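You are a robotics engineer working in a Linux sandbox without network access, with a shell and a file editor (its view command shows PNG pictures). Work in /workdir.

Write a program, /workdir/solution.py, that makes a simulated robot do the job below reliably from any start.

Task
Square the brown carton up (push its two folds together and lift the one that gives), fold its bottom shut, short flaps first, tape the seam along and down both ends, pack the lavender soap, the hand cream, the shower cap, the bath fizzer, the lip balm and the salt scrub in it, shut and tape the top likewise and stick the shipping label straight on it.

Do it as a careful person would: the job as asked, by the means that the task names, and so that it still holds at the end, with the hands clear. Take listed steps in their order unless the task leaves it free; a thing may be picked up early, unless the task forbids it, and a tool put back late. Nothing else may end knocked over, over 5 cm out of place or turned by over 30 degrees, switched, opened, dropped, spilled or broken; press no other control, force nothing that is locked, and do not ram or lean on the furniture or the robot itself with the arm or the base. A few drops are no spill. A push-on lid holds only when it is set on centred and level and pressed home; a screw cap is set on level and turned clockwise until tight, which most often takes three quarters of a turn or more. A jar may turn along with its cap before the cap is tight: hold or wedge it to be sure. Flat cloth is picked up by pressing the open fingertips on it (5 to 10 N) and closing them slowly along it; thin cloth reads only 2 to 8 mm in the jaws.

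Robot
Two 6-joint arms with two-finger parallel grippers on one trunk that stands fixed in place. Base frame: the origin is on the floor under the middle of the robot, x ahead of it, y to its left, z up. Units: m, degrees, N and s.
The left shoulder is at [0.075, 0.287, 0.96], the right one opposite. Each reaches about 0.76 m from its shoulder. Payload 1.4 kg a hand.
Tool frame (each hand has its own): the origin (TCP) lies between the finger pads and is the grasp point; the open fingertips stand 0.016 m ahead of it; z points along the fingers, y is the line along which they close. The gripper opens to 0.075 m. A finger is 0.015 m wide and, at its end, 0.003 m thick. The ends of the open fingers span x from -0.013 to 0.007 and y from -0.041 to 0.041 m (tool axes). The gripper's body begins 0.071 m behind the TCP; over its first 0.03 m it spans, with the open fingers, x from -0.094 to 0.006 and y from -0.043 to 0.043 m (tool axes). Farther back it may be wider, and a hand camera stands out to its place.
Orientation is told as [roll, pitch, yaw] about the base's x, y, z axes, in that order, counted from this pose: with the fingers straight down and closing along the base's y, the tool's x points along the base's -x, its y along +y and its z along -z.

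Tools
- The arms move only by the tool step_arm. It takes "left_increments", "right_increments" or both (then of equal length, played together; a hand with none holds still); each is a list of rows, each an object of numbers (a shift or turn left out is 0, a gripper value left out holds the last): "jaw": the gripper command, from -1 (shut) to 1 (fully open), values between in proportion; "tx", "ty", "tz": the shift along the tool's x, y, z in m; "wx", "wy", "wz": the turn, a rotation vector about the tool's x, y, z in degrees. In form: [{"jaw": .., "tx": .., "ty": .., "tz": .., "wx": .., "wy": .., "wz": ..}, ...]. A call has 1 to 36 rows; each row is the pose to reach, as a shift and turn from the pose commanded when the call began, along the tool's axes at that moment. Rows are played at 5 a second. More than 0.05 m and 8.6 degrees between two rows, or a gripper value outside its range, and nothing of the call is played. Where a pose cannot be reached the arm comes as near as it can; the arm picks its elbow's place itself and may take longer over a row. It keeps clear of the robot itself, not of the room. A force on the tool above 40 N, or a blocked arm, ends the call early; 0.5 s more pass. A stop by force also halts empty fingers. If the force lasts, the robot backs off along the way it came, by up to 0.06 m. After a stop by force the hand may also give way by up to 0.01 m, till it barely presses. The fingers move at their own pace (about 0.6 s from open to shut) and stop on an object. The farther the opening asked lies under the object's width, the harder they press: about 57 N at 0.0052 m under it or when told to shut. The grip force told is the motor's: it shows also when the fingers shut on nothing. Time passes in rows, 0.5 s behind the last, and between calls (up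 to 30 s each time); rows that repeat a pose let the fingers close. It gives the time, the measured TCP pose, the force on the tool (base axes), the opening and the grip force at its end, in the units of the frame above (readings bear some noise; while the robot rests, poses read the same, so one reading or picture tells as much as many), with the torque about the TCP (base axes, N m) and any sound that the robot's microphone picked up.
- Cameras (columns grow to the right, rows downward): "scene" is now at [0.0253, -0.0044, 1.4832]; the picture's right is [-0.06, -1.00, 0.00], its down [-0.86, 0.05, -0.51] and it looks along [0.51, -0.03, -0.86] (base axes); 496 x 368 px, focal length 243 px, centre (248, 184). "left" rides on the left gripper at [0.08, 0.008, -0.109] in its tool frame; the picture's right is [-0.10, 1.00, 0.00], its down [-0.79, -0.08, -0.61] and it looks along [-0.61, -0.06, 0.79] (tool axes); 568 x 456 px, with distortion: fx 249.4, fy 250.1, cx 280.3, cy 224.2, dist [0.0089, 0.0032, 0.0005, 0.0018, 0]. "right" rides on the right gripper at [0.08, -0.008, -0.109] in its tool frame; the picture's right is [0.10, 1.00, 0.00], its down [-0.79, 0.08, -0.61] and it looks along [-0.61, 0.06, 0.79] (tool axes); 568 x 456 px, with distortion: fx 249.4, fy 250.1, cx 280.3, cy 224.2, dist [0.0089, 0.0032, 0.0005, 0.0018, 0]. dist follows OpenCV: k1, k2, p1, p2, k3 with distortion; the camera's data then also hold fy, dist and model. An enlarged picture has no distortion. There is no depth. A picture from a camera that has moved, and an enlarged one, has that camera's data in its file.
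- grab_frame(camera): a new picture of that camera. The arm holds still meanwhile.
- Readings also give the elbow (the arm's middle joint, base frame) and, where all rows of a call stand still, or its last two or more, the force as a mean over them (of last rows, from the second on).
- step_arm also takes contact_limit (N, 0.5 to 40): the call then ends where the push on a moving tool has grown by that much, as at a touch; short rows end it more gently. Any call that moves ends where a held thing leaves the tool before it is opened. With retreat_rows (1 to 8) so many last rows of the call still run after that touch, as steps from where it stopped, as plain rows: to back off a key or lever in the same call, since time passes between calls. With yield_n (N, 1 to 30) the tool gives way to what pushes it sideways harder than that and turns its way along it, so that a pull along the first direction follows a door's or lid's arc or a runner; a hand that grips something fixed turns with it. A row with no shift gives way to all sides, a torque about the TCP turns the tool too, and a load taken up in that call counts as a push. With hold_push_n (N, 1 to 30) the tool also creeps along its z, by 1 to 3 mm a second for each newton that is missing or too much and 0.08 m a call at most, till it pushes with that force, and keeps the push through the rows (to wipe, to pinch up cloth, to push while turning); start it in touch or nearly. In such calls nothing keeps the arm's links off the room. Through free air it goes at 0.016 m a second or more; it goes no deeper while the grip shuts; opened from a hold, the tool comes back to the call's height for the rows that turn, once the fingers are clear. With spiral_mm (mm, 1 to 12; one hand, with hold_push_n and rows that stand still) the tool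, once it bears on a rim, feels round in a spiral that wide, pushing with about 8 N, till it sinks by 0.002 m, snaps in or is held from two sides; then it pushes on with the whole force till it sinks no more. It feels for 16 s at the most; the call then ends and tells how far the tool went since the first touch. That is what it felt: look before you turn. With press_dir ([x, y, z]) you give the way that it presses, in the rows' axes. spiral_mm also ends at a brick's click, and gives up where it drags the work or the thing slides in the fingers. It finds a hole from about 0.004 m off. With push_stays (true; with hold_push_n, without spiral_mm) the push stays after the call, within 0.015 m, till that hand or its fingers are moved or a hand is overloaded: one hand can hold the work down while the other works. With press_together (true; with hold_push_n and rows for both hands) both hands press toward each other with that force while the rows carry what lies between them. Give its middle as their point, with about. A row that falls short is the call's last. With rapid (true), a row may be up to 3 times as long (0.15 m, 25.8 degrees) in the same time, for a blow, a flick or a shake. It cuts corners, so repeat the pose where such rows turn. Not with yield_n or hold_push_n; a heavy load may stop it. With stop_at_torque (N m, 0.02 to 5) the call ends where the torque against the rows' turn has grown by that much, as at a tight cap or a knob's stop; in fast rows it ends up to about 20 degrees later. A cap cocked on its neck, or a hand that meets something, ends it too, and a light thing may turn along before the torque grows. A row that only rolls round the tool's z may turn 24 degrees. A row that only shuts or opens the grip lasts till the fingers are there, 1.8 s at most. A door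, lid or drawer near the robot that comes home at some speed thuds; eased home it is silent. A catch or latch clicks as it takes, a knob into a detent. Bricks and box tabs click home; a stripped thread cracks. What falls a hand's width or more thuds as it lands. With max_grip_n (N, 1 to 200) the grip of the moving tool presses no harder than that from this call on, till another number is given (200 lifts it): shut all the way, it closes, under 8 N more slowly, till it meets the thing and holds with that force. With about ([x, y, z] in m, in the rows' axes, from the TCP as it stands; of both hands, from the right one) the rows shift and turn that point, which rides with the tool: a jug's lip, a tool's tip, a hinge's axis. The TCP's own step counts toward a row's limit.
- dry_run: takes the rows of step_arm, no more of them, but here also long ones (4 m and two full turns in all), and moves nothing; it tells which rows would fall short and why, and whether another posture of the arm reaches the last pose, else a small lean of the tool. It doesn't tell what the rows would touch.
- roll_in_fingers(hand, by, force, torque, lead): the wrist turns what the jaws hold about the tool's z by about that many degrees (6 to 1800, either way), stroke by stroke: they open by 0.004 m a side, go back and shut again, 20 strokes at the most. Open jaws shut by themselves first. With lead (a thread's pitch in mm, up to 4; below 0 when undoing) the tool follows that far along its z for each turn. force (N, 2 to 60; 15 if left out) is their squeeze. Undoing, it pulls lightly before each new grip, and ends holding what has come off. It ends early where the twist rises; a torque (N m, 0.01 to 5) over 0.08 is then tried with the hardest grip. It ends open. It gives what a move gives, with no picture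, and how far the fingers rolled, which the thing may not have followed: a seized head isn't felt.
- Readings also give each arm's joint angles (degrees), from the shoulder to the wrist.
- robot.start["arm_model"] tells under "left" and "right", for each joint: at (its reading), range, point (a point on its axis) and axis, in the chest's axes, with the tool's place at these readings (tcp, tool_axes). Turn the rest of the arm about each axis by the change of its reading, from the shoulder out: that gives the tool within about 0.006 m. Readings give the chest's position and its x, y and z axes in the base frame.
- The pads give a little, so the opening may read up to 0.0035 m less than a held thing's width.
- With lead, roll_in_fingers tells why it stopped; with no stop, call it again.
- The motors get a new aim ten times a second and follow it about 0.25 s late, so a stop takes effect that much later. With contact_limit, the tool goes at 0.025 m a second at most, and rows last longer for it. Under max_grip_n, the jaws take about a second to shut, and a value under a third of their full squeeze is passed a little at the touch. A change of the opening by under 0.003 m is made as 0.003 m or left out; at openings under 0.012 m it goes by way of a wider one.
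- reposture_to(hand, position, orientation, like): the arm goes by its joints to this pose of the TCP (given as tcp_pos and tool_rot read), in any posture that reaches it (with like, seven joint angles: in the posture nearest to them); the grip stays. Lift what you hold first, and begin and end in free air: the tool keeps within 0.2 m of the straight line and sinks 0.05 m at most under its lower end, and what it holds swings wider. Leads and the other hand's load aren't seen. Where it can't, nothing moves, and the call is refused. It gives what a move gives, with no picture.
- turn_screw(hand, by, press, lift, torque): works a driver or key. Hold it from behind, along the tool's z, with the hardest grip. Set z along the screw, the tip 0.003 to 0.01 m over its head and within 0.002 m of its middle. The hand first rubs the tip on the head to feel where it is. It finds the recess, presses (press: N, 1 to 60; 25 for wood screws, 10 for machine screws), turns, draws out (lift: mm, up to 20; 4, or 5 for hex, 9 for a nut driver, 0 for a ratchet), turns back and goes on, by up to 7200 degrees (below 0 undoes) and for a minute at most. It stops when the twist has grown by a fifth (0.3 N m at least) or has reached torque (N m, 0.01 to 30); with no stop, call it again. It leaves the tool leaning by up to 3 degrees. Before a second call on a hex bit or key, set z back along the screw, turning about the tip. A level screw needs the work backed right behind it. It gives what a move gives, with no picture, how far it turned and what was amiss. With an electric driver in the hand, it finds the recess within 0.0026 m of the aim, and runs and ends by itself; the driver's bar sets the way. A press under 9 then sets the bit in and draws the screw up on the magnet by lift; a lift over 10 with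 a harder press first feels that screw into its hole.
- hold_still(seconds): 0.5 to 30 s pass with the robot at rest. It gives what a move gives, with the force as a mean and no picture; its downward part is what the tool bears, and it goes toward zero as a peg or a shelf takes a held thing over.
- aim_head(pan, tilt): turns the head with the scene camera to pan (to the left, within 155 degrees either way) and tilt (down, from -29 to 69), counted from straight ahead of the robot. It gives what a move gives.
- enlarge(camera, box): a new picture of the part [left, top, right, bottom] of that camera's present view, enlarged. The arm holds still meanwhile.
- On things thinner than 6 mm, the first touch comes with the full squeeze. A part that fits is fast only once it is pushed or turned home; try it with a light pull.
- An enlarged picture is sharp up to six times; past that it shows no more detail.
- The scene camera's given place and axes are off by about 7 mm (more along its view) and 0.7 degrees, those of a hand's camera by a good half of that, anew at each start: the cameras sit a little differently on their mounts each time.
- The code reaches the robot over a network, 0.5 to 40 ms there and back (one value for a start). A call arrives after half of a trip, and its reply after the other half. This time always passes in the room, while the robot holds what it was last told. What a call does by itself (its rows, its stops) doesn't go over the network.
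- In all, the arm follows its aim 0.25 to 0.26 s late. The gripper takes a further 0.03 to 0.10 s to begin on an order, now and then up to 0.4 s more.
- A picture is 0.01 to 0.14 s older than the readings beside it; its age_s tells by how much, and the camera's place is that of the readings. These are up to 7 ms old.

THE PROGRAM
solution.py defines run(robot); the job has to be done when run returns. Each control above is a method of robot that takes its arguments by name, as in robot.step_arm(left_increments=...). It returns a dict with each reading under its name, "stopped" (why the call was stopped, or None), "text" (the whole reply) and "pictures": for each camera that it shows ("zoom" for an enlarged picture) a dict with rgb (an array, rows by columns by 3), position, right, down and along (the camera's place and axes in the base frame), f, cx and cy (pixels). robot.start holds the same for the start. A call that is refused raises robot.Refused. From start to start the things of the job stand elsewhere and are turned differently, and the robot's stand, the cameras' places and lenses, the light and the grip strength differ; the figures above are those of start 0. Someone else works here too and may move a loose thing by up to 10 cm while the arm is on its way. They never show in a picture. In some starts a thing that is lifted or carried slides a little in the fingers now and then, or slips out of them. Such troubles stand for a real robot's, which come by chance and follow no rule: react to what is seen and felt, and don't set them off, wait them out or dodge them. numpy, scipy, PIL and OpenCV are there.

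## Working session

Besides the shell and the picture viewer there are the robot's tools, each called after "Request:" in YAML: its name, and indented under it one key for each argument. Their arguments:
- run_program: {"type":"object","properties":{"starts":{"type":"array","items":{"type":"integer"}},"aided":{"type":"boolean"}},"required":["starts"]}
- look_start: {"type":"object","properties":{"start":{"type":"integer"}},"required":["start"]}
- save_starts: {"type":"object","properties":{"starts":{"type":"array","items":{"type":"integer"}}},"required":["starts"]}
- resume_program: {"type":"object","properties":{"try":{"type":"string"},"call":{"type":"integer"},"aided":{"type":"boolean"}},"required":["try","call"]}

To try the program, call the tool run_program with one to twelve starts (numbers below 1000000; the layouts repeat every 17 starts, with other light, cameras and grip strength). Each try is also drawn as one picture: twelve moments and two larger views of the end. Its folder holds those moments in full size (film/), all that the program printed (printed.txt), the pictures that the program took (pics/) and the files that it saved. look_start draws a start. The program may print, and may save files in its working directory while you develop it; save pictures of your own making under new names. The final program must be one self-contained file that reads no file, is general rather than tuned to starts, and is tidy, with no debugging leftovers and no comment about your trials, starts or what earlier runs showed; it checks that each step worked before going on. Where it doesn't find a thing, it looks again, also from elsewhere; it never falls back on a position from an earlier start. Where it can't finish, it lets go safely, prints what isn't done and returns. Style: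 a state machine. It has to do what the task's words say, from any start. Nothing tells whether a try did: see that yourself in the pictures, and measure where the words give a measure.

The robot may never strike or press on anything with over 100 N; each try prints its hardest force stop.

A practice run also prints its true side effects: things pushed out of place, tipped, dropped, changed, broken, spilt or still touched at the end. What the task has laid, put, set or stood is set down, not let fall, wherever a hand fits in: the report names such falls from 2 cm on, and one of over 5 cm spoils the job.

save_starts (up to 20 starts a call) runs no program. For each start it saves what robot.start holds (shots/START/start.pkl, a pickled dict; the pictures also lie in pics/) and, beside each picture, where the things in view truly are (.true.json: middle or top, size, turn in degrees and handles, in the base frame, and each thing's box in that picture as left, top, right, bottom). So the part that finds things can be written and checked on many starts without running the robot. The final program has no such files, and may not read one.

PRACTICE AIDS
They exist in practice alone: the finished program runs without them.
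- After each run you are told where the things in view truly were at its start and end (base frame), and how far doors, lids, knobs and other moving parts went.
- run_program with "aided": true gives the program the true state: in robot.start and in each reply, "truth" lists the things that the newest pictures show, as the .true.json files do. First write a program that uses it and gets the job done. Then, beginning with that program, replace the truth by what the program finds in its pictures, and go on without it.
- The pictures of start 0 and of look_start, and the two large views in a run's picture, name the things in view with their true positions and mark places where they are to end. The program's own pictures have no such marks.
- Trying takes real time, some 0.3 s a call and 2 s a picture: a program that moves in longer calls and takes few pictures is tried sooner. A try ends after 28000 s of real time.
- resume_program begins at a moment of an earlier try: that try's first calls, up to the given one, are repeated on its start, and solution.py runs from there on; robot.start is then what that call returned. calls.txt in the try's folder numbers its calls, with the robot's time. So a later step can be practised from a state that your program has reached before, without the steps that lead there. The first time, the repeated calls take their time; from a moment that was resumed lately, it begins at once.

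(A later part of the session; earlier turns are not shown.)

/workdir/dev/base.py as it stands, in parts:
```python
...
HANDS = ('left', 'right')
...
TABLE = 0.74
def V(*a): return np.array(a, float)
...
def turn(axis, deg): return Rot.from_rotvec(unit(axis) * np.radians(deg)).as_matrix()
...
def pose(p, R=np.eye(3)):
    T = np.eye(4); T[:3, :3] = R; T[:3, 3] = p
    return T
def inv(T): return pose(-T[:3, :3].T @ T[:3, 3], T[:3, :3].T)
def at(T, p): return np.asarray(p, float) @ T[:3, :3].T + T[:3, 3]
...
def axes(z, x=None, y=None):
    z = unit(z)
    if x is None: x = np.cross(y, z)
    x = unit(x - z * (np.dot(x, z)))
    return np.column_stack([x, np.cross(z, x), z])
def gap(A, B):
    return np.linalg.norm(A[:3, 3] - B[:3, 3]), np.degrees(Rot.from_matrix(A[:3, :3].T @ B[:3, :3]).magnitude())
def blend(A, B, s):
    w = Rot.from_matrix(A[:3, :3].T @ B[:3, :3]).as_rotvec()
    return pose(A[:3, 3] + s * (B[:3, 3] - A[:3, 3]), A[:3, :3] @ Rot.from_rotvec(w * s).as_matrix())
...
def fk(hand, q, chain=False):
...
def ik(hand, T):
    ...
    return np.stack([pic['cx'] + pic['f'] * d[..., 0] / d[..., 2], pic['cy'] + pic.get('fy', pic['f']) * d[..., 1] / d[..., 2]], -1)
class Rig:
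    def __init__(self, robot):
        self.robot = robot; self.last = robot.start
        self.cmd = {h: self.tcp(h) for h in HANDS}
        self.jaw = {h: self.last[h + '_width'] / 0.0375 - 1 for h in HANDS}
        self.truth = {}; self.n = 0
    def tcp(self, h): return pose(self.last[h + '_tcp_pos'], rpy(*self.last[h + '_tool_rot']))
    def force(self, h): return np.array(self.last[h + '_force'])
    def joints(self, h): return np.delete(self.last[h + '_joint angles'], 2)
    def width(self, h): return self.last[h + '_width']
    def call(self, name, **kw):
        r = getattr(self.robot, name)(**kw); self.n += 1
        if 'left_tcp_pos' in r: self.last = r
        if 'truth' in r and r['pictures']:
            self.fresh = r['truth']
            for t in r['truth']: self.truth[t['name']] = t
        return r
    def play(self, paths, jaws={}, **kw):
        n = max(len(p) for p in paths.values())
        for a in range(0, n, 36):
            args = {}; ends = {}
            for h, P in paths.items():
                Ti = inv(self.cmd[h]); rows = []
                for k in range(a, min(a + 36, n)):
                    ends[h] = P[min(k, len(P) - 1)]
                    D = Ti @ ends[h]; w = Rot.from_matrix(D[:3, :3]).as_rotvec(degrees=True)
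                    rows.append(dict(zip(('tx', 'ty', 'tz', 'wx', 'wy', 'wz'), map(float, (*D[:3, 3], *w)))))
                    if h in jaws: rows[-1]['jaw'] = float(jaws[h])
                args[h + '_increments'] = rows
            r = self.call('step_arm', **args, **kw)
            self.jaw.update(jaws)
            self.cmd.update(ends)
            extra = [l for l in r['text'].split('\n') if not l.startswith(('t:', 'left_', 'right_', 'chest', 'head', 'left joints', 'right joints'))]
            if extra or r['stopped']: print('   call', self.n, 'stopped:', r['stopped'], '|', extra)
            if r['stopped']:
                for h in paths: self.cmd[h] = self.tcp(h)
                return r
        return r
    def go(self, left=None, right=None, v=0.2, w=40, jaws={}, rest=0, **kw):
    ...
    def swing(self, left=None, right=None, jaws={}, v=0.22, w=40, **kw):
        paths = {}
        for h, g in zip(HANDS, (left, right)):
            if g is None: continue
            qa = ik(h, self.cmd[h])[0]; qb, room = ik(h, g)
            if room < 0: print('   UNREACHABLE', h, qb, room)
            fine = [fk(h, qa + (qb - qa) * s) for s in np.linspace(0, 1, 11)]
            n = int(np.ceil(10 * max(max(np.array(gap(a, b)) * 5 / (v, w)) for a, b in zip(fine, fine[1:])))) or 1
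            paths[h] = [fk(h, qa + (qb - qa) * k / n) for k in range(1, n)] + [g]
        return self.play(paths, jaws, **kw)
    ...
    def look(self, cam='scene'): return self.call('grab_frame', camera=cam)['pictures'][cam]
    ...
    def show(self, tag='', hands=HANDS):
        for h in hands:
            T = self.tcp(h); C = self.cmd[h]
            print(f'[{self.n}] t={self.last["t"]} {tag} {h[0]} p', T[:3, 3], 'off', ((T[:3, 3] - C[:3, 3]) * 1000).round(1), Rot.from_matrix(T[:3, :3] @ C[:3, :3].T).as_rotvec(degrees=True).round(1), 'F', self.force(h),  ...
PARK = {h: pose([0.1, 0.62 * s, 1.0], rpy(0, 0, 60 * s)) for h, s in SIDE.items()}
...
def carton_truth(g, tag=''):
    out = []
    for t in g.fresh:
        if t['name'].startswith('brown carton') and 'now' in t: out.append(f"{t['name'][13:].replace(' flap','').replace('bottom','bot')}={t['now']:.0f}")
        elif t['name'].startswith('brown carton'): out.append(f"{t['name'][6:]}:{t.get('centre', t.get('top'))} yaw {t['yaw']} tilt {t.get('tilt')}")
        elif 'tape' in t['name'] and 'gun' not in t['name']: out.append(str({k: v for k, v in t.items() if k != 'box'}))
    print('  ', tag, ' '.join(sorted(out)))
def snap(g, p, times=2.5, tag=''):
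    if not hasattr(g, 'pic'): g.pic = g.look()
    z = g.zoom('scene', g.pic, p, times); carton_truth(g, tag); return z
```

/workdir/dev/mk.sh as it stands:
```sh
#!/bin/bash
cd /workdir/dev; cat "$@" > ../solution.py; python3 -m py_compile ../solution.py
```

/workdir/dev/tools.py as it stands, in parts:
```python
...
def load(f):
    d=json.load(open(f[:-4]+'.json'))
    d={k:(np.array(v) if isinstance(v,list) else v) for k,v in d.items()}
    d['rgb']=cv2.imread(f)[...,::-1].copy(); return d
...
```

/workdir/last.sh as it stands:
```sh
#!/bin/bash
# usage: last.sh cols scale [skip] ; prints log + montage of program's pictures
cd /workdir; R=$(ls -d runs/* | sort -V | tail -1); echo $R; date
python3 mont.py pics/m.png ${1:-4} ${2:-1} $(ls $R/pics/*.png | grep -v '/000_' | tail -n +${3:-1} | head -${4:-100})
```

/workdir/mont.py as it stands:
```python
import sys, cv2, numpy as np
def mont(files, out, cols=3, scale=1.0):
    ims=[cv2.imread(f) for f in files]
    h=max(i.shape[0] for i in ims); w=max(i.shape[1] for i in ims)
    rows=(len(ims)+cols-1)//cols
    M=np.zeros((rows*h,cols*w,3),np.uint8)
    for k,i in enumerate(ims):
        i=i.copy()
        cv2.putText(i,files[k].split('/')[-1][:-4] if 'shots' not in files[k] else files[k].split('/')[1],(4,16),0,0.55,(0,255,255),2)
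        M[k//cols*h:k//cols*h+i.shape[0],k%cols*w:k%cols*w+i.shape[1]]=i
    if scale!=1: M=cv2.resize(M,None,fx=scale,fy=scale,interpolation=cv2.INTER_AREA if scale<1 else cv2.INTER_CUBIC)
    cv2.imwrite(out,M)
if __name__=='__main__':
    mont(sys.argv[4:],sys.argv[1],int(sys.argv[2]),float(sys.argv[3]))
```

View /workdir/pics/m.png

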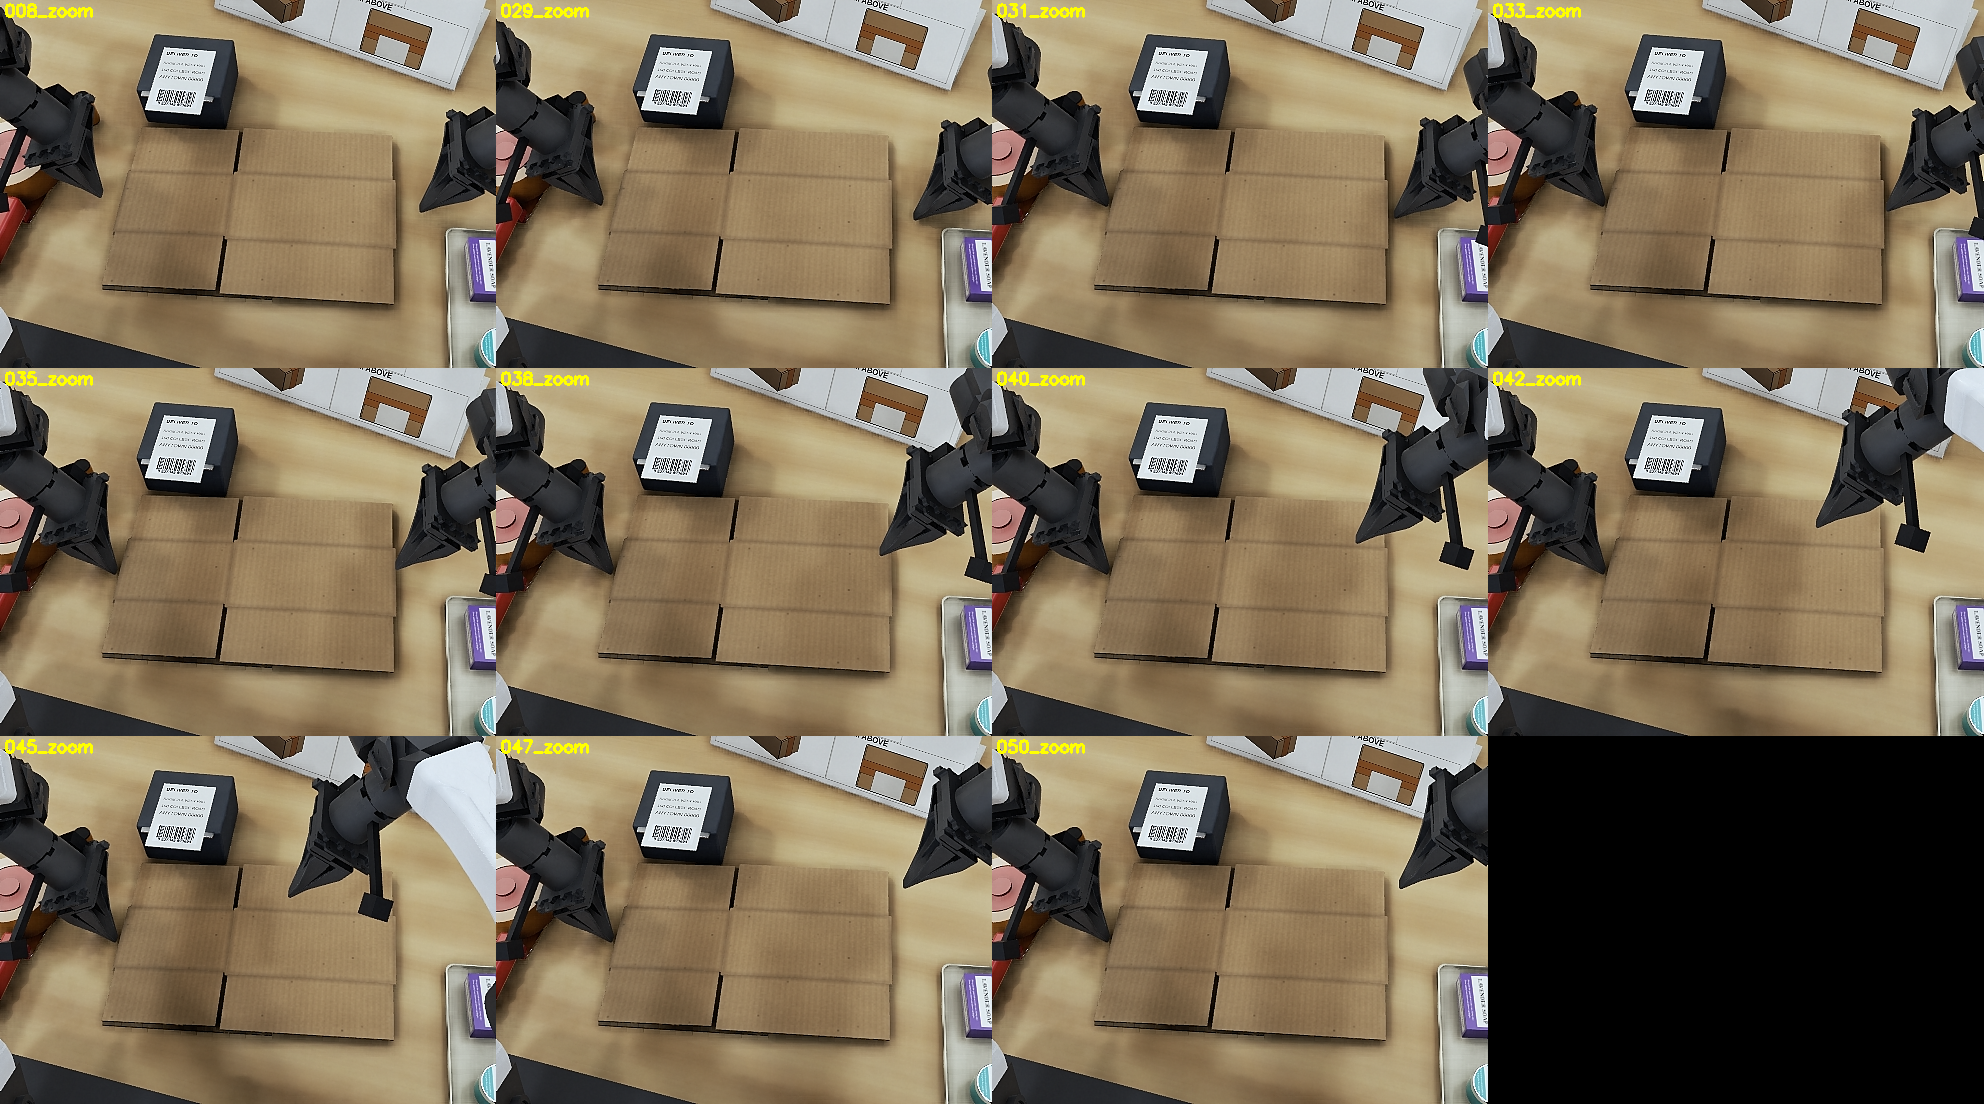

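```bash
cd /workdir/dev; python3 - <<'E'
s=open('base.py').read()
s=s.replace("""            if extra or r['stopped']: print('   call', self.n, 'stopped:', r['stopped'], '|', extra)
""","""            if extra or r['stopped']: log('   call', self.n, '|', ' / '.join(extra).replace("the force on the tool changed by as much as was asked; the commanded pose now lies on the row's line, as far along as the tool got", 'CONTACT'))
""")
s=s.replace("""                for h in paths: self.cmd[h] = self.tcp(h)
""","""                for h, P in paths.items():
                    line = [starts[h]] + [P[min(k, len(P) - 1)] for k in range(a, min(a + 36, n))]
                    self.cmd[h] = nearest(line, self.tcp(h)) if "row's line" in r['stopped'] else self.tcp(h)
""")
s=s.replace("            args = {}; ends = {}\n","            args = {}; ends = {}; starts = dict(self.cmd)\n")
s=s.replace("class Rig:","""def nearest(line, T):
    fine = [blend(a, b, s) for a, b in zip(line, line[1:]) for s in np.linspace(0, 1, 11)]
    return min(fine, key=lambda F: np.hypot(*(np.array(gap(F, T)) * (1, 0.002))))
import pickle, os
def log(*a):
    with open('log.txt', 'a') as f: print(*a, file=f)
class Rig:
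    def mark(self, name, **kw):
        log('MARK', name, self.n)
        pickle.dump(dict(cmd=self.cmd, jaw=self.jaw, n=self.n, truth=self.truth, pic=getattr(self, 'pic', None), kw=kw), open(f'mark_{name}.pkl', 'wb'))
    def restore(self, run, name):
        d = pickle.load(open(f'/workdir/runs/{run}/mark_{name}.pkl', 'rb'))
        kw = d.pop('kw'); self.__dict__.update(d); return kw""")
s=s.replace("print(f'[{self.n}]","log(f'[{self.n}]").replace("print('  ', tag","log('  ', tag").replace("print('   UNREACH","log('   UNREACH")
s=s.replace(""", 'M', self.last[h + '_wrist_torque'], 'w', self.width(h))""",""", 'w', self.width(h))""")
s=s.replace("T[:3, 3], 'off'","(T[:3, 3] * 1000).round().astype(int), 'off'")
s=s.replace("""out.append(f"{t['name'][6:]}:{t.get('centre', t.get('top'))} yaw {t['yaw']} tilt {t.get('tilt')}")""","""out.append(f"{t['name'][13:]}:{t.get('centre', t.get('top'))}y{t['yaw']:.0f}t{t.get('tilt','')}")""")
s=s.replace("""f"{t['name'][13:].replace(' flap','').replace('bottom','bot')}={t['now']:.0f}\"""","""f"{''.join(w[0] for w in t['name'][13:].replace(' flap','').replace('bottom','Bottom').replace('top','Top').split())}={t['now']:.0f}\"""")
open('base.py','w').write(s)
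E
cat > e2.py <<'E'
def run(robot):
    print(os.getcwd(), os.path.exists('/workdir/runs'))
    g=Rig(robot)
    g.swing(PARK['left'],PARK['right'],jaws={'left':-1,'right':-1})
    g.call('aim_head',pan=15,tilt=58)
    g.pic=g.look()
    C=pose([0.3953,0.2616,TABLE],turn(Z,11)); ex,ey=C[:3,0],C[:3,1]
    def tip(p,R): return pose(at(C,p)-R[:,2]*0.016,R)
    RL=axes(-Z*np.cos(.5)-ey*np.sin(.5),x=-ex); RR=axes(-Z*np.cos(.8)+ey*np.sin(.8),x=-ex)
    g.swing(tip([0,0.13,0.12],RL),tip([0,-0.285,0.12],RR))
    g.go(tip([0,0.13,0.003],RL),tip([0,-0.285,0.003],RR)); g.show('above')
    mid=at(C,[0,-0.07,0.05])
    g.go(tip([0,0.11,0.002],RL),tip([0,-0.262,0.002],RR),v=0.03); g.show('in'); snap(g,mid)
    g.go(right=tip([0,-0.225,0.002],RR),v=0.02,contact_limit=6); g.show('push'); snap(g,mid)
    y0=at(inv(C),at(g.cmd['right'],[0,0,0.016]))[1]+0.003; log(y0)
    g.mark('push')
    for a in (6,12,20,35,50,70,90):
        b=np.radians(a)
        g.go(right=tip([0,y0+0.15-0.15*np.cos(b),0.003+0.145*np.sin(b)],RR),v=0.05,rest=2); g.show('a%d'%a); snap(g,mid)
    g.mark('up')
    g.go(right=tip([0,-0.25,0.16],RR),v=0.1); snap(g,mid)
    g.call('hold_still',seconds=5); snap(g,mid)
E
./mk.sh base.py e2.py; sed -i 's/echo $R; date/echo $R; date; cat $R\/log.txt/' ../last.sh
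```

```text
(no output)
```

Request:
run_program:
  starts: [3]
  aided: true

```text
start 3: the program ran to its end; ended at 34 s after 27 calls; force stops 1, the hardest at 40 N; side effects: none; picture: runs/006_start3/film.png
truly, at the start (base frame, m): lavender soap middle [0.388, -0.121, 0.758], turned -168.0 degrees; brown carton inside top [0.351, 0.253, 0.818], turned -79.0 degrees; hand cream middle [0.387, -0.207, 0.759], turned -174.0 degrees; shower cap middle [0.421, -0.288, 0.757], turned -168.0 degrees; bath fizzer middle [0.307, -0.306, 0.762], turned -174.0 degrees; lip balm middle [0.286, -0.224, 0.754], turned -171.0 degrees; salt scrub middle [0.285, -0.141, 0.762], turned -171.0 degrees; shipping label middle [0.543, 0.332, 0.815], turned -82.0 degrees; brown carton back bottom flap middle [0.335, 0.097, 0.751], turned to 0.0 degrees (shut 90.0, open 0.0); gift tray middle [0.353, -0.213, 0.745], turned -171.0 degrees; brown carton right bottom flap middle [0.345, 0.063, 0.744], turned to -0.0 degrees (shut 90.0, open 0.0); brown carton front bottom flap middle [0.307, 0.244, 0.742], turned to 0.0 degrees (shut 90.0, open 0.0); brown carton back wall middle [0.422, 0.113, 0.751], turned to 178.0 degrees (shut 90.0, open 0.0); brown carton left bottom flap middle [0.305, 0.28, 0.748], turned to 0.0 degrees (shut 90.0, open 0.0); brown carton right wall middle [0.429, 0.079, 0.744], turned to 2.0 degrees (shut 90.0, open 0.0); brown carton left wall middle [0.388, 0.295, 0.748], turned to 2.0 degrees (shut 90.0, open 0.0)
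truly, at the end (base frame, m): lavender soap middle [0.388, -0.121, 0.758], turned -168.0 degrees; brown carton inside top [0.341, 0.294, 0.818], turned -80.0 degrees; hand cream middle [0.387, -0.207, 0.759], turned -174.0 degrees; shower cap middle [0.421, -0.288, 0.757], turned -168.0 degrees; bath fizzer middle [0.307, -0.306, 0.762], turned -174.0 degrees; lip balm middle [0.286, -0.224, 0.754], turned -171.0 degrees; salt scrub middle [0.285, -0.141, 0.762], turned -171.0 degrees; shipping label middle [0.543, 0.332, 0.815], turned -82.0 degrees; brown carton left wall middle [0.379, 0.336, 0.748], turned to 2.0 degrees (shut 90.0, open 0.0); red tape gun middle [0.348, 0.509, 0.769], turned 3.0 degrees; brown carton left bottom flap middle [0.295, 0.322, 0.748], turned to 0.1 degrees (shut 90.0, open 0.0); brown carton left top flap middle [0.463, 0.351, 0.748], turned to 0.1 degrees (shut 90.0, open 0.0); brown carton front bottom flap middle [0.298, 0.286, 0.742], turned to 0.2 degrees (shut 90.0, open 0.0); brown carton front top flap middle [0.473, 0.317, 0.742], turned to 0.2 degrees (shut 90.0, open 0.0); brown carton right wall middle [0.417, 0.119, 0.744], turned to 2.0 degrees (shut 90.0, open 0.0); brown carton right top flap middle [0.501, 0.134, 0.744], turned to 0.1 degrees (shut 90.0, open 0.0)
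truly, parts that move: brown carton back bottom flap turns from 90 (shut) to 0 (open) degrees: 0 at the start, 0 to 0 on the way, 0 at the end; brown carton right bottom flap turns from 90 (shut) to 0 (open) degrees: -0 at the start, -0 to -0 on the way, -0 at the end; brown carton front bottom flap turns from 90 (shut) to 0 (open) degrees: 0 at the start, 0 to 0.2 on the way, 0.2 at the end; brown carton back wall turns from 90 (shut) to 0 (open) degrees: 178 at the start, 177.9 to 178 on the way, 178 at the end; brown carton left bottom flap turns from 90 (shut) to 0 (open) degrees: 0 at the start, 0 to 0.1 on the way, 0.1 at the end; brown carton right wall turns from 90 (shut) to 0 (open) degrees: 2 at the start, 2 to 2.1 on the way, 2 at the end; brown carton left wall turns from 90 (shut) to 0 (open) degrees: 2 at the start, 2 to 2.1 on the way, 2 at the end; brown carton left top flap turns from 90 (shut) to 0 (open) degrees: 0 at the start, 0 to 0.1 on the way, 0.1 at the end
/workdir/runs/006_start3 True
```

```bash
cd /workdir; ./last.sh 4 0.9 2; ls $(ls -d runs/* | sort -V | tail -1)
```

```text
runs/006_start3
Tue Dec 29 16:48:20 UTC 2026
[5] t=11.3 above l p [370 398 758] off [0.6 1.7 1. ] [ 0.3 -0.1 -0.1] F [-1.9 -1.2  2.5] w 0.0
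[5] t=11.3 above r p [452 -30 755] off [-0.2 -0.6  1.1] [-0.3 -0.2 -0. ] F [-0.7 -0.7  1.8] w 0.0
[6] t=12.7 in l p [372 390 756] off [-1.3 12.5  0.3] [ 2.7  0.1 -1.1] F [ 0.4 10.   9.7] w 0.0
[6] t=12.7 in r p [446  -7 754] off [-1.1 -0.2  1. ] [0.1 0.  0.1] F [-2.1 -0.9  0.7] w 0.0
    bT=0 bw=178 inside:[0.351, 0.253, 0.818]y-79t lB=0 lT=0 lw=2 rB=-0 rw=2
   call 8 | stopped in row 10 (right hand): CONTACT
[8] t=15.1 push l p [371 391 756] off [-1.9 13.8  0.3] [ 3.1  0.2 -1.1] F [-0.3  1.3  3.6] w 0.0
[8] t=15.1 push r p [442  19 754] off [-0.6 -0.3  1.4] [ 0.1  0.1 -0. ] F [ 1.5 -0.9  1.9] w 0.0
    bw=178 fB=0 inside:[0.348, 0.268, 0.819]y-79t lB=0 lT=0 lw=2 rB=-0 rw=2
-0.23236000000000007
MARK push 9
[10] t=16.5 a6 l p [371 391 756] off [-1.9 13.8  0.3] [ 3.1  0.2 -1.1] F [-0.9  2.1  2.7] w 0.0
[10] t=16.5 a6 r p [442  20 766] off [ 0.2 -3.  -3.6] [-0.4 -0.2  0.1] F [ 2.  -1.3 -1.4] w 0.0
    bw=178 fB=0 inside:[0.348, 0.27, 0.821]y-79t lB=0 lT=0 lw=2 rB=-0 rw=2
[12] t=17.9 a12 l p [371 391 756] off [-1.9 13.8  0.3] [ 3.1  0.2 -1.1] F [-0.9  1.5  2.4] w 0.0
[12] t=17.9 a12 r p [441  21 779] off [ 0.2 -4.6 -5.7] [-0.8 -0.4  0.1] F [ 1.3 -2.5 -1.5] w 0.0
    bw=178 fB=0 inside:[0.347, 0.273, 0.825]y-79t lB=0 lT=0 lw=2 rB=-0 rw=2
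[14] t=19.4 a20 l p [371 391 756] off [-1.9 13.9  0.3] [ 3.1  0.2 -1.1] F [-0.1  1.9  3.5] w 0.0
[14] t=19.4 a20 r p [442  24 796] off [ 1.4 -7.6 -7.7] [-1.9 -0.5 -0. ] F [ 1.4 -5.6 -1.3] w 0.0
    bw=178 fB=0 inside:[0.347, 0.277, 0.83]y-79t lB=0 lT=0 lw=2 rB=-0 rw=2
[16] t=21.2 a35 l p [371 392 756] off [-1.8 14.6  0.4] [ 3.3  0.2 -1.1] F [-0.4  3.5  5.3] w 0.0
[16] t=21.2 a35 r p [440  31 824] off [  3.8 -18.3 -13. ] [-4.6 -1.2 -0.3] F [ 1.9 -9.9 -0.1] w 0.0
    bw=178 fB=0 inside:[0.345, 0.284, 0.837]y-79t lB=0 lT=0 lw=2 rB=-0 rw=2
[18] t=22.9 a50 l p [370 396 756] off [-2.8 18.5  0.1] [ 4.4  0.5 -1.3] F [-0.3  6.4  7. ] w 0.0
[18] t=22.9 a50 r p [438  44 846] off [  6.4 -31.3 -19.4] [-8.1 -1.8 -0.8] F [  3.  -17.8   1.9] w 0.0
    bw=178 fB=0 inside:[0.343, 0.294, 0.842]y-79t lB=0 lT=0 lw=2 rB=-0 rw=2
[20] t=25.1 a70 l p [368 404 756] off [-4.8 27.1 -0.2] [ 6.8  1.1 -1.8] F [-0.8 11.2 12.1] w 0.0
[20] t=25.1 a70 r p [435  64 864] off [ 11.8 -55.3 -26.9] [-14.2  -3.4  -1.5] F [  2.2 -31.1   8.2] w 0.0
    bw=178 fB=0 inside:[0.341, 0.309, 0.846]y-79t lB=0 lT=0 lw=2 rB=-0 rw=2
   call 22 | stops so far: 1, the hardest at 40 N / stopped in row 6 (right hand): the force on the tool passed its limit at 40 N (the readings are from after the stop); the commanded pose is now the measured one
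[22] t=26.8 a90 l p [366 416 756] off [-7.1 38.9 -0. ] [10.   1.8 -2.4] F [-1.9  2.6  6.3] w 0.0
[22] t=26.8 a90 r p [426  65 855] off [0. 0. 0.] [0. 0. 0.] F [ 4.8  3.7 -1. ] w 0.0
    bw=178 fB=0 fT=0 inside:[0.341, 0.294, 0.818]y-80t lB=0 lT=0 lw=2 rw=2
MARK up 23
   call 24 | stops so far: 1, the hardest at 40 N
    bw=178 fB=0 fT=0 inside:[0.341, 0.294, 0.818]y-80t lB=0 lT=0 lw=2 rw=2
    bw=178 fB=0 fT=0 inside:[0.341, 0.294, 0.818]y-80t lB=0 lT=0 lw=2 rw=2
calls.txt
film
film.png
log.txt
mark_push.pkl
mark_up.pkl
pics
printed.txt
solution.py
```

View /workdir/pics/m.png

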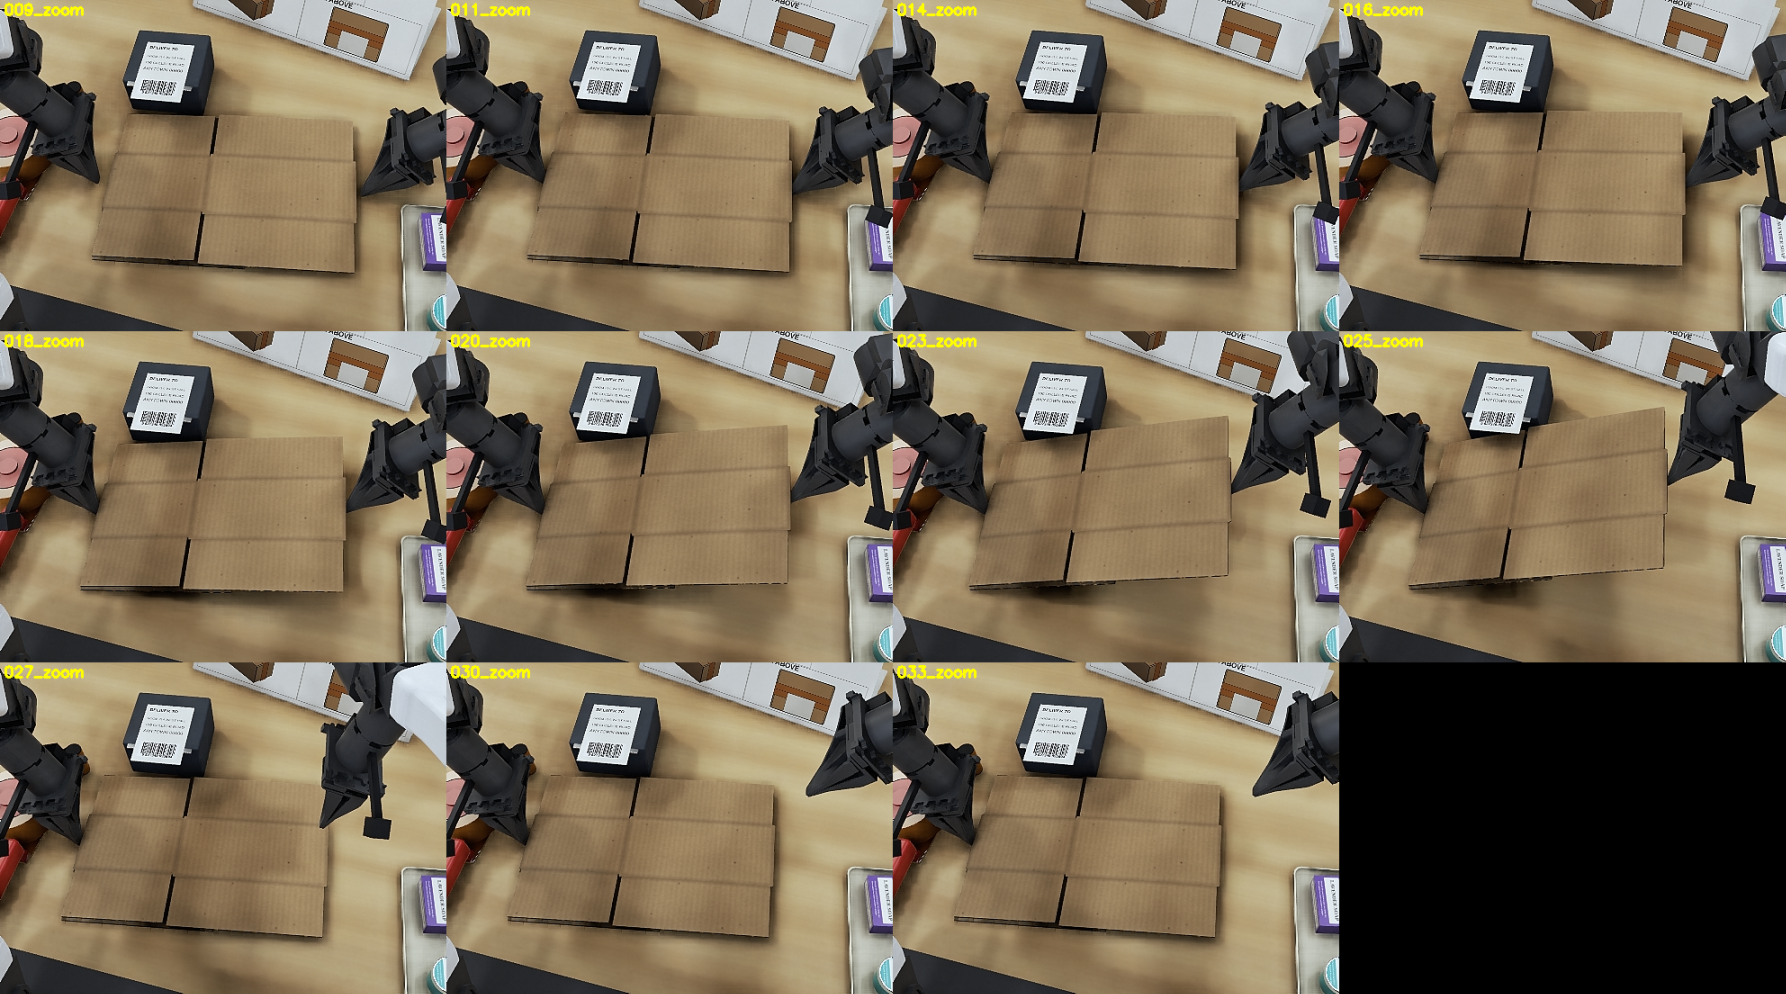

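```bash
cd /workdir/dev; python3 - <<'E'
s=open('base.py').read()
s=s.replace("""            self.cmd.update(ends)
""","""            self.cmd.update(ends)
            if not r['stopped']:
                with open('rec.pkl', 'ab') as f: pickle.dump((self.n, dict(self.cmd), {k: v for k, v in r.items() if k not in ('pictures', 'truth', 'text')}), f)
""")
s=s.replace("""={t['now']:.0f}\"""","""={t['now']:.1f}\"""")
s+='''
def jac(h, q):
    T = fk(h, q); J = np.zeros((6, 6))
    for i in range(6):
        U = fk(h, q + 0.01 * np.eye(6)[i])
        J[:, i] = np.r_[U[:3, 3] - T[:3, 3], Rot.from_matrix(U[:3, :3] @ T[:3, :3].T).as_rotvec()] / np.radians(0.01)
    return J
'''
open('base.py','w').write(s)
E
cat > e3.py <<'E'
def run(robot):
    g=Rig(robot)
    g.swing(PARK['left'],PARK['right'],jaws={'left':-1,'right':-1})
    C=pose([0.3953,0.2616,TABLE],turn(Z,11)); ex,ey=C[:3,0],C[:3,1]
    def tip(p,R): return pose(at(C,p)-R[:,2]*0.016,R)
    RL=axes(-Z*np.cos(.3)-ey*np.sin(.3),x=-ex); RR=axes(-Z*np.cos(.3)+ey*np.sin(.3),x=-ex)
    g.swing(tip([-0.05,0.13,0.12],RL),tip([0,-0.3,0.12],RR))
    A,B=tip([-0.05,0.14,0.0],RL),tip([0,-0.3,0.0],RR)
    g.go(A,B)
    for d,w in (([0,0,-0.01],[0,0,0]),([0,0,-0.02],[0,0,0]),([0.015,0,-0.02],[0,0,0]),([-0.015,0,-0.02],[0,0,0]),([0,0.02,-0.02],[0,0,0]),([0,-0.02,-0.02],[0,0,0]),([0,0,-0.02],[0,0,8]),([0,0,-0.02],[0,0,-8]),([0,0,0.02],[0,0,0])):
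        f=lambda T: pose(T[:3,3]+d,Rot.from_rotvec(w,degrees=True).as_matrix()@T[:3,:3])
        g.go(f(A),f(B),v=0.04,rest=4); g.show()
E
./mk.sh base.py e3.py
cat >> tools.py <<'E'
def recs(run):
    out=[]
    with open(f'/workdir/runs/{run}/rec.pkl','rb') as f:
        while True:
            try: out.append(pickle.load(f))
            except EOFError: return out
def lastrun(): return sorted(os.listdir('/workdir/runs'))[-1]
E
```

```text
(no output)
```

Request:
run_program:
  starts: [3]

```text
start 3: the program ran to its end; ended at 23 s after 12 calls; force stops 6, the hardest at 58 N; side effects: none; picture: runs/007_start3/film.png
truly, at the start (base frame, m): lavender soap middle [0.388, -0.121, 0.758], turned -168.0 degrees; brown carton inside top [0.351, 0.253, 0.818], turned -79.0 degrees; hand cream middle [0.387, -0.207, 0.759], turned -174.0 degrees; shower cap middle [0.421, -0.288, 0.757], turned -168.0 degrees; bath fizzer middle [0.307, -0.306, 0.762], turned -174.0 degrees; lip balm middle [0.286, -0.224, 0.754], turned -171.0 degrees; salt scrub middle [0.285, -0.141, 0.762], turned -171.0 degrees; shipping label middle [0.543, 0.332, 0.815], turned -82.0 degrees; brown carton back bottom flap middle [0.335, 0.097, 0.751], turned to 0.0 degrees (shut 90.0, open 0.0); gift tray middle [0.353, -0.213, 0.745], turned -171.0 degrees; brown carton right bottom flap middle [0.345, 0.063, 0.744], turned to -0.0 degrees (shut 90.0, open 0.0); brown carton front bottom flap middle [0.307, 0.244, 0.742], turned to 0.0 degrees (shut 90.0, open 0.0); brown carton back wall middle [0.422, 0.113, 0.751], turned to 178.0 degrees (shut 90.0, open 0.0); brown carton left bottom flap middle [0.305, 0.28, 0.748], turned to 0.0 degrees (shut 90.0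, open 0.0); brown carton right wall middle [0.429, 0.079, 0.744], turned to 2.0 degrees (shut 90.0, open 0.0); brown carton left wall middle [0.388, 0.295, 0.748], turned to 2.0 degrees (shut 90.0, open 0.0)
truly, at the end (base frame, m): lavender soap middle [0.388, -0.121, 0.758], turned -168.0 degrees; brown carton inside top [0.351, 0.253, 0.818], turned -79.0 degrees; hand cream middle [0.387, -0.207, 0.759], turned -174.0 degrees; shower cap middle [0.421, -0.288, 0.757], turned -168.0 degrees; bath fizzer middle [0.307, -0.306, 0.762], turned -174.0 degrees; lip balm middle [0.286, -0.224, 0.754], turned -171.0 degrees; salt scrub middle [0.285, -0.141, 0.762], turned -171.0 degrees; shipping label middle [0.543, 0.332, 0.815], turned -82.0 degrees; brown carton left bottom flap middle [0.305, 0.28, 0.748], turned to 0.0 degrees (shut 90.0, open 0.0); brown carton left wall middle [0.388, 0.295, 0.748], turned to 2.0 degrees (shut 90.0, open 0.0); brown carton right wall middle [0.429, 0.079, 0.744], turned to 2.0 degrees (shut 90.0, open 0.0); red tape gun middle [0.348, 0.509, 0.769], turned 3.0 degrees; brown carton front bottom flap middle [0.307, 0.244, 0.742], turned to 0.0 degrees (shut 90.0, open 0.0); brown carton right top flap middle [0.512, 0.095, 0.744], turned to -0.0 degrees (shut 90.0, open 0.0); brown carton right bottom flap middle [0.345, 0.063, 0.744], turned to -0.0 degrees (shut 90.0, open 0.0); brown carton back wall middle [0.422, 0.113, 0.751], turned to 178.0 degrees (shut 90.0, open 0.0)
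truly, parts that move: brown carton back bottom flap turns from 90 (shut) to 0 (open) degrees: 0 at the start, 0 to 0 on the way, 0 at the end; brown carton right bottom flap turns from 90 (shut) to 0 (open) degrees: -0 at the start, -0 to -0 on the way, -0 at the end; brown carton front bottom flap turns from 90 (shut) to 0 (open) degrees: 0 at the start, 0 to 0 on the way, 0 at the end; brown carton back wall turns from 90 (shut) to 0 (open) degrees: 178 at the start, 178 to 178 on the way, 178 at the end; brown carton left bottom flap turns from 90 (shut) to 0 (open) degrees: 0 at the start, 0 to 0 on the way, 0 at the end; brown carton right wall turns from 90 (shut) to 0 (open) degrees: 2 at the start, 2 to 2 on the way, 2 at the end; brown carton left wall turns from 90 (shut) to 0 (open) degrees: 2 at the start, 2 to 2 on the way, 2 at the end; brown carton left top flap turns from 90 (shut) to 0 (open) degrees: 0 at the start, 0 to 0 on the way, 0 at the end
```

```bash
cd /workdir/dev; python3 - <<'E'
exec(open('tools.py').read())
for h in HANDS:
    D=[];TQ=[]
    for n,cmd,r in recs(lastrun())[2:]:
        q=np.delete(r[h+'_joint angles'],2); qc=ik(h,cmd[h])[0]
        tq=jac(h,q).T@np.r_[r[h+'_force'],r[h+'_wrist_torque']]
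        D.append(np.radians(q-qc)); TQ.append(tq)
        print(h[0],n,(q-qc).round(1),tq.round(2),r[h+'_force'])
    D=np.array(D);TQ=np.array(TQ); print((D*TQ).sum(0)/(D*D).sum(0))
E
```

```text
l 3 [ 0.2 -0.3  0.1  0.   0.1  0.4] [-0.24 -0.44 -0.3   0.02  0.03  0.02] [0.0, 0.8, 1.5]
l 4 [-0.  -1.1 -0.5  2.4 -0.6  0.3] [-0.86 -6.88 -3.9   0.73 -0.33  0.07] [1.5, 4.2, 24.3]
l 8 [ 0.1 -0.8 -0.4  5.2 -5.4  2. ] [ -0.55 -10.03  -4.8    1.74  -1.57   0.38] [2.3, 3.0, 36.1]
l 12 [ 0.2  0.9  0.4 -1.1  0.2 -0.4] [-0.07  0.01 -0.42 -0.36 -0.01 -0.05] [1.1, 0.7, -1.0]
[-64.9867 325.4671 340.9128  18.8754  16.8314  10.4811]
r 3 [ 0.1 -0.3  0.1  0.1  0.1 -0.1] [ 0.09  0.15  0.76  0.76 -0.08  0.03] [-2.6, -1.4, 1.1]
r 4 [-0.  -1.  -0.1  1.2 -0.7 -0. ] [-0.88 -4.88 -1.86  0.7  -0.31  0.  ] [-0.9, -2.9, 11.7]
r 8 [-0.8 -2.2  0.3  5.   1.  -1. ] [ -5.66 -12.13  -5.38   1.09   0.43  -0.14] [4.7, -11.2, 27.5]
r 12 [ 0.1  0.3  0.4 -1.3  0.5  0.2] [ 0.16  0.42  0.39  0.18  0.   -0.01] [-0.9, -0.2, -0.6]
[ 380.5136  306.393  -270.0109   12.5536   20.6499    7.0381]
```

```bash
cd /workdir/dev; cat >> base.py <<'E'
STIFF = V(350, 330, 330, 17, 17, 10)
def loaded(h, T, F, p=(0, 0, 0.016), M=(0, 0, 0)):
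    q = ik(h, T)[0]
    w = np.r_[F, np.cross(T[:3, :3] @ p, F) + M]
    return fk(h, q + np.degrees(jac(h, q).T @ w / STIFF))
E
cat > e4.py <<'E'
def run(robot):
    g=Rig(robot)
    g.swing(PARK['left'],PARK['right'],jaws={'left':-1,'right':-1})
    g.call('aim_head',pan=15,tilt=58)
    g.pic=g.look()
    C=pose([0.3953,0.2616,TABLE],turn(Z,11)); ex,ey=C[:3,0],C[:3,1]
    def tip(p,R): return pose(at(C,p)-R[:,2]*0.016,R)
    def where(h): return at(inv(C),at(g.tcp(h),[0,0,0.016]))
    RL=axes(-Z*np.cos(.7)-ey*np.sin(.7),x=-ex); RR=axes(-Z*np.cos(.8)+ey*np.sin(.8),x=-ex)
    g.swing(tip([0,0.13,0.12],RL),tip([0,-0.285,0.12],RR))
    g.go(tip([0,0.125,0.012],RL),tip([0,-0.28,0.012],RR))
    g.go(tip([0,0.125,-0.004],RL),tip([0,-0.28,-0.006],RR),v=0.02,rest=2); g.show('table')
    zl,zr=where('left')[2],where('right')[2]; log(zl,zr)
    mid=at(C,[0,-0.07,0.05])
    g.mark('table')
    for dl,dr in ((0.002,0.006),(0.002,0.009),(0.004,0.0075),(0.002,0.004)):
        g.go(tip([0,0.135,zl+dl+0.006],RL),tip([0,-0.28,zr+dr+0.006],RR),v=0.05)
        g.go(tip([0,0.135,zl+dl],RL),tip([0,-0.28,zr+dr],RR),v=0.05)
        A,B=tip([0,0.108,zl+dl],RL),tip([0,-0.25,zr+dr],RR)
        g.go(A,B,v=0.03,rest=1); g.show('in'); log(where('left'),where('right'))
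        for F in (15,30):
            g.go(loaded('left',A,-ey*F),loaded('right',B,ey*F),v=0.03,rest=3); g.show('F%d'%F); log(where('left'),where('right'))
        snap(g,mid)
        g.go(A,B,v=0.03)
E
./mk.sh base.py e4.py
```

```text
(no output)
```

Request:
run_program:
  starts: [3]
  aided: true

```text
start 3: the program ran to its end; ended at 57 s after 34 calls; force stops 1, the hardest at 40 N; side effects: pc gun is still touched; picture: runs/008_start3/film.png
truly, at the start (base frame, m): lavender soap middle [0.388, -0.121, 0.758], turned -168.0 degrees; brown carton inside top [0.351, 0.253, 0.818], turned -79.0 degrees; hand cream middle [0.387, -0.207, 0.759], turned -174.0 degrees; shower cap middle [0.421, -0.288, 0.757], turned -168.0 degrees; bath fizzer middle [0.307, -0.306, 0.762], turned -174.0 degrees; lip balm middle [0.286, -0.224, 0.754], turned -171.0 degrees; salt scrub middle [0.285, -0.141, 0.762], turned -171.0 degrees; shipping label middle [0.543, 0.332, 0.815], turned -82.0 degrees; brown carton back bottom flap middle [0.335, 0.097, 0.751], turned to 0.0 degrees (shut 90.0, open 0.0); gift tray middle [0.353, -0.213, 0.745], turned -171.0 degrees; brown carton right bottom flap middle [0.345, 0.063, 0.744], turned to -0.0 degrees (shut 90.0, open 0.0); brown carton front bottom flap middle [0.307, 0.244, 0.742], turned to 0.0 degrees (shut 90.0, open 0.0); brown carton back wall middle [0.422, 0.113, 0.751], turned to 178.0 degrees (shut 90.0, open 0.0); brown carton left bottom flap middle [0.305, 0.28, 0.748], turned to 0.0 degrees (shut 90.0, open 0.0); brown carton right wall middle [0.429, 0.079, 0.744], turned to 2.0 degrees (shut 90.0, open 0.0); brown carton left wall middle [0.388, 0.295, 0.748], turned to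 2.0 degrees (shut 90.0, open 0.0)
truly, at the end (base frame, m): lavender soap middle [0.388, -0.121, 0.758], turned -168.0 degrees; brown carton inside top [0.348, 0.268, 0.818], turned -79.0 degrees; hand cream middle [0.387, -0.207, 0.759], turned -174.0 degrees; shower cap middle [0.421, -0.288, 0.757], turned -168.0 degrees; bath fizzer middle [0.307, -0.306, 0.762], turned -174.0 degrees; lip balm middle [0.286, -0.224, 0.754], turned -171.0 degrees; salt scrub middle [0.285, -0.141, 0.762], turned -171.0 degrees; shipping label middle [0.543, 0.332, 0.815], turned -82.0 degrees; brown carton left wall middle [0.385, 0.311, 0.748], turned to 2.0 degrees (shut 90.0, open 0.0); brown carton right wall middle [0.426, 0.094, 0.744], turned to 2.0 degrees (shut 90.0, open 0.0); brown carton left bottom flap middle [0.302, 0.295, 0.748], turned to 0.0 degrees (shut 90.0, open 0.0); brown carton left top flap middle [0.469, 0.326, 0.748], turned to 0.0 degrees (shut 90.0, open 0.0); red tape gun middle [0.36, 0.489, 0.769], turned -5.0 degrees; brown carton back wall middle [0.419, 0.129, 0.751], turned to 178.0 degrees (shut 90.0, open 0.0); brown carton right bottom flap middle [0.342, 0.079, 0.744], turned to -0.0 degrees (shut 90.0, open 0.0); brown carton front bottom flap middle [0.305, 0.26, 0.742], turned to -0.0 degrees (shut 90.0, open 0.0)
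truly, parts that move: brown carton back bottom flap turns from 90 (shut) to 0 (open) degrees: 0 at the start, 0 to 0 on the way, 0 at the end; brown carton right bottom flap turns from 90 (shut) to 0 (open) degrees: -0 at the start, -0 to -0 on the way, -0 at the end; brown carton front bottom flap turns from 90 (shut) to 0 (open) degrees: 0 at the start, 0 to 0 on the way, -0 at the end; brown carton back wall turns from 90 (shut) to 0 (open) degrees: 178 at the start, 178 to 178 on the way, 178 at the end; brown carton left bottom flap turns from 90 (shut) to 0 (open) degrees: 0 at the start, 0 to 0 on the way, 0 at the end; brown carton right wall turns from 90 (shut) to 0 (open) degrees: 2 at the start, 2 to 2 on the way, 2 at the end; brown carton left wall turns from 90 (shut) to 0 (open) degrees: 2 at the start, 2 to 2 on the way, 2 at the end; brown carton left top flap turns from 90 (shut) to 0 (open) degrees: 0 at the start, 0 to 0 on the way, 0 at the end
```

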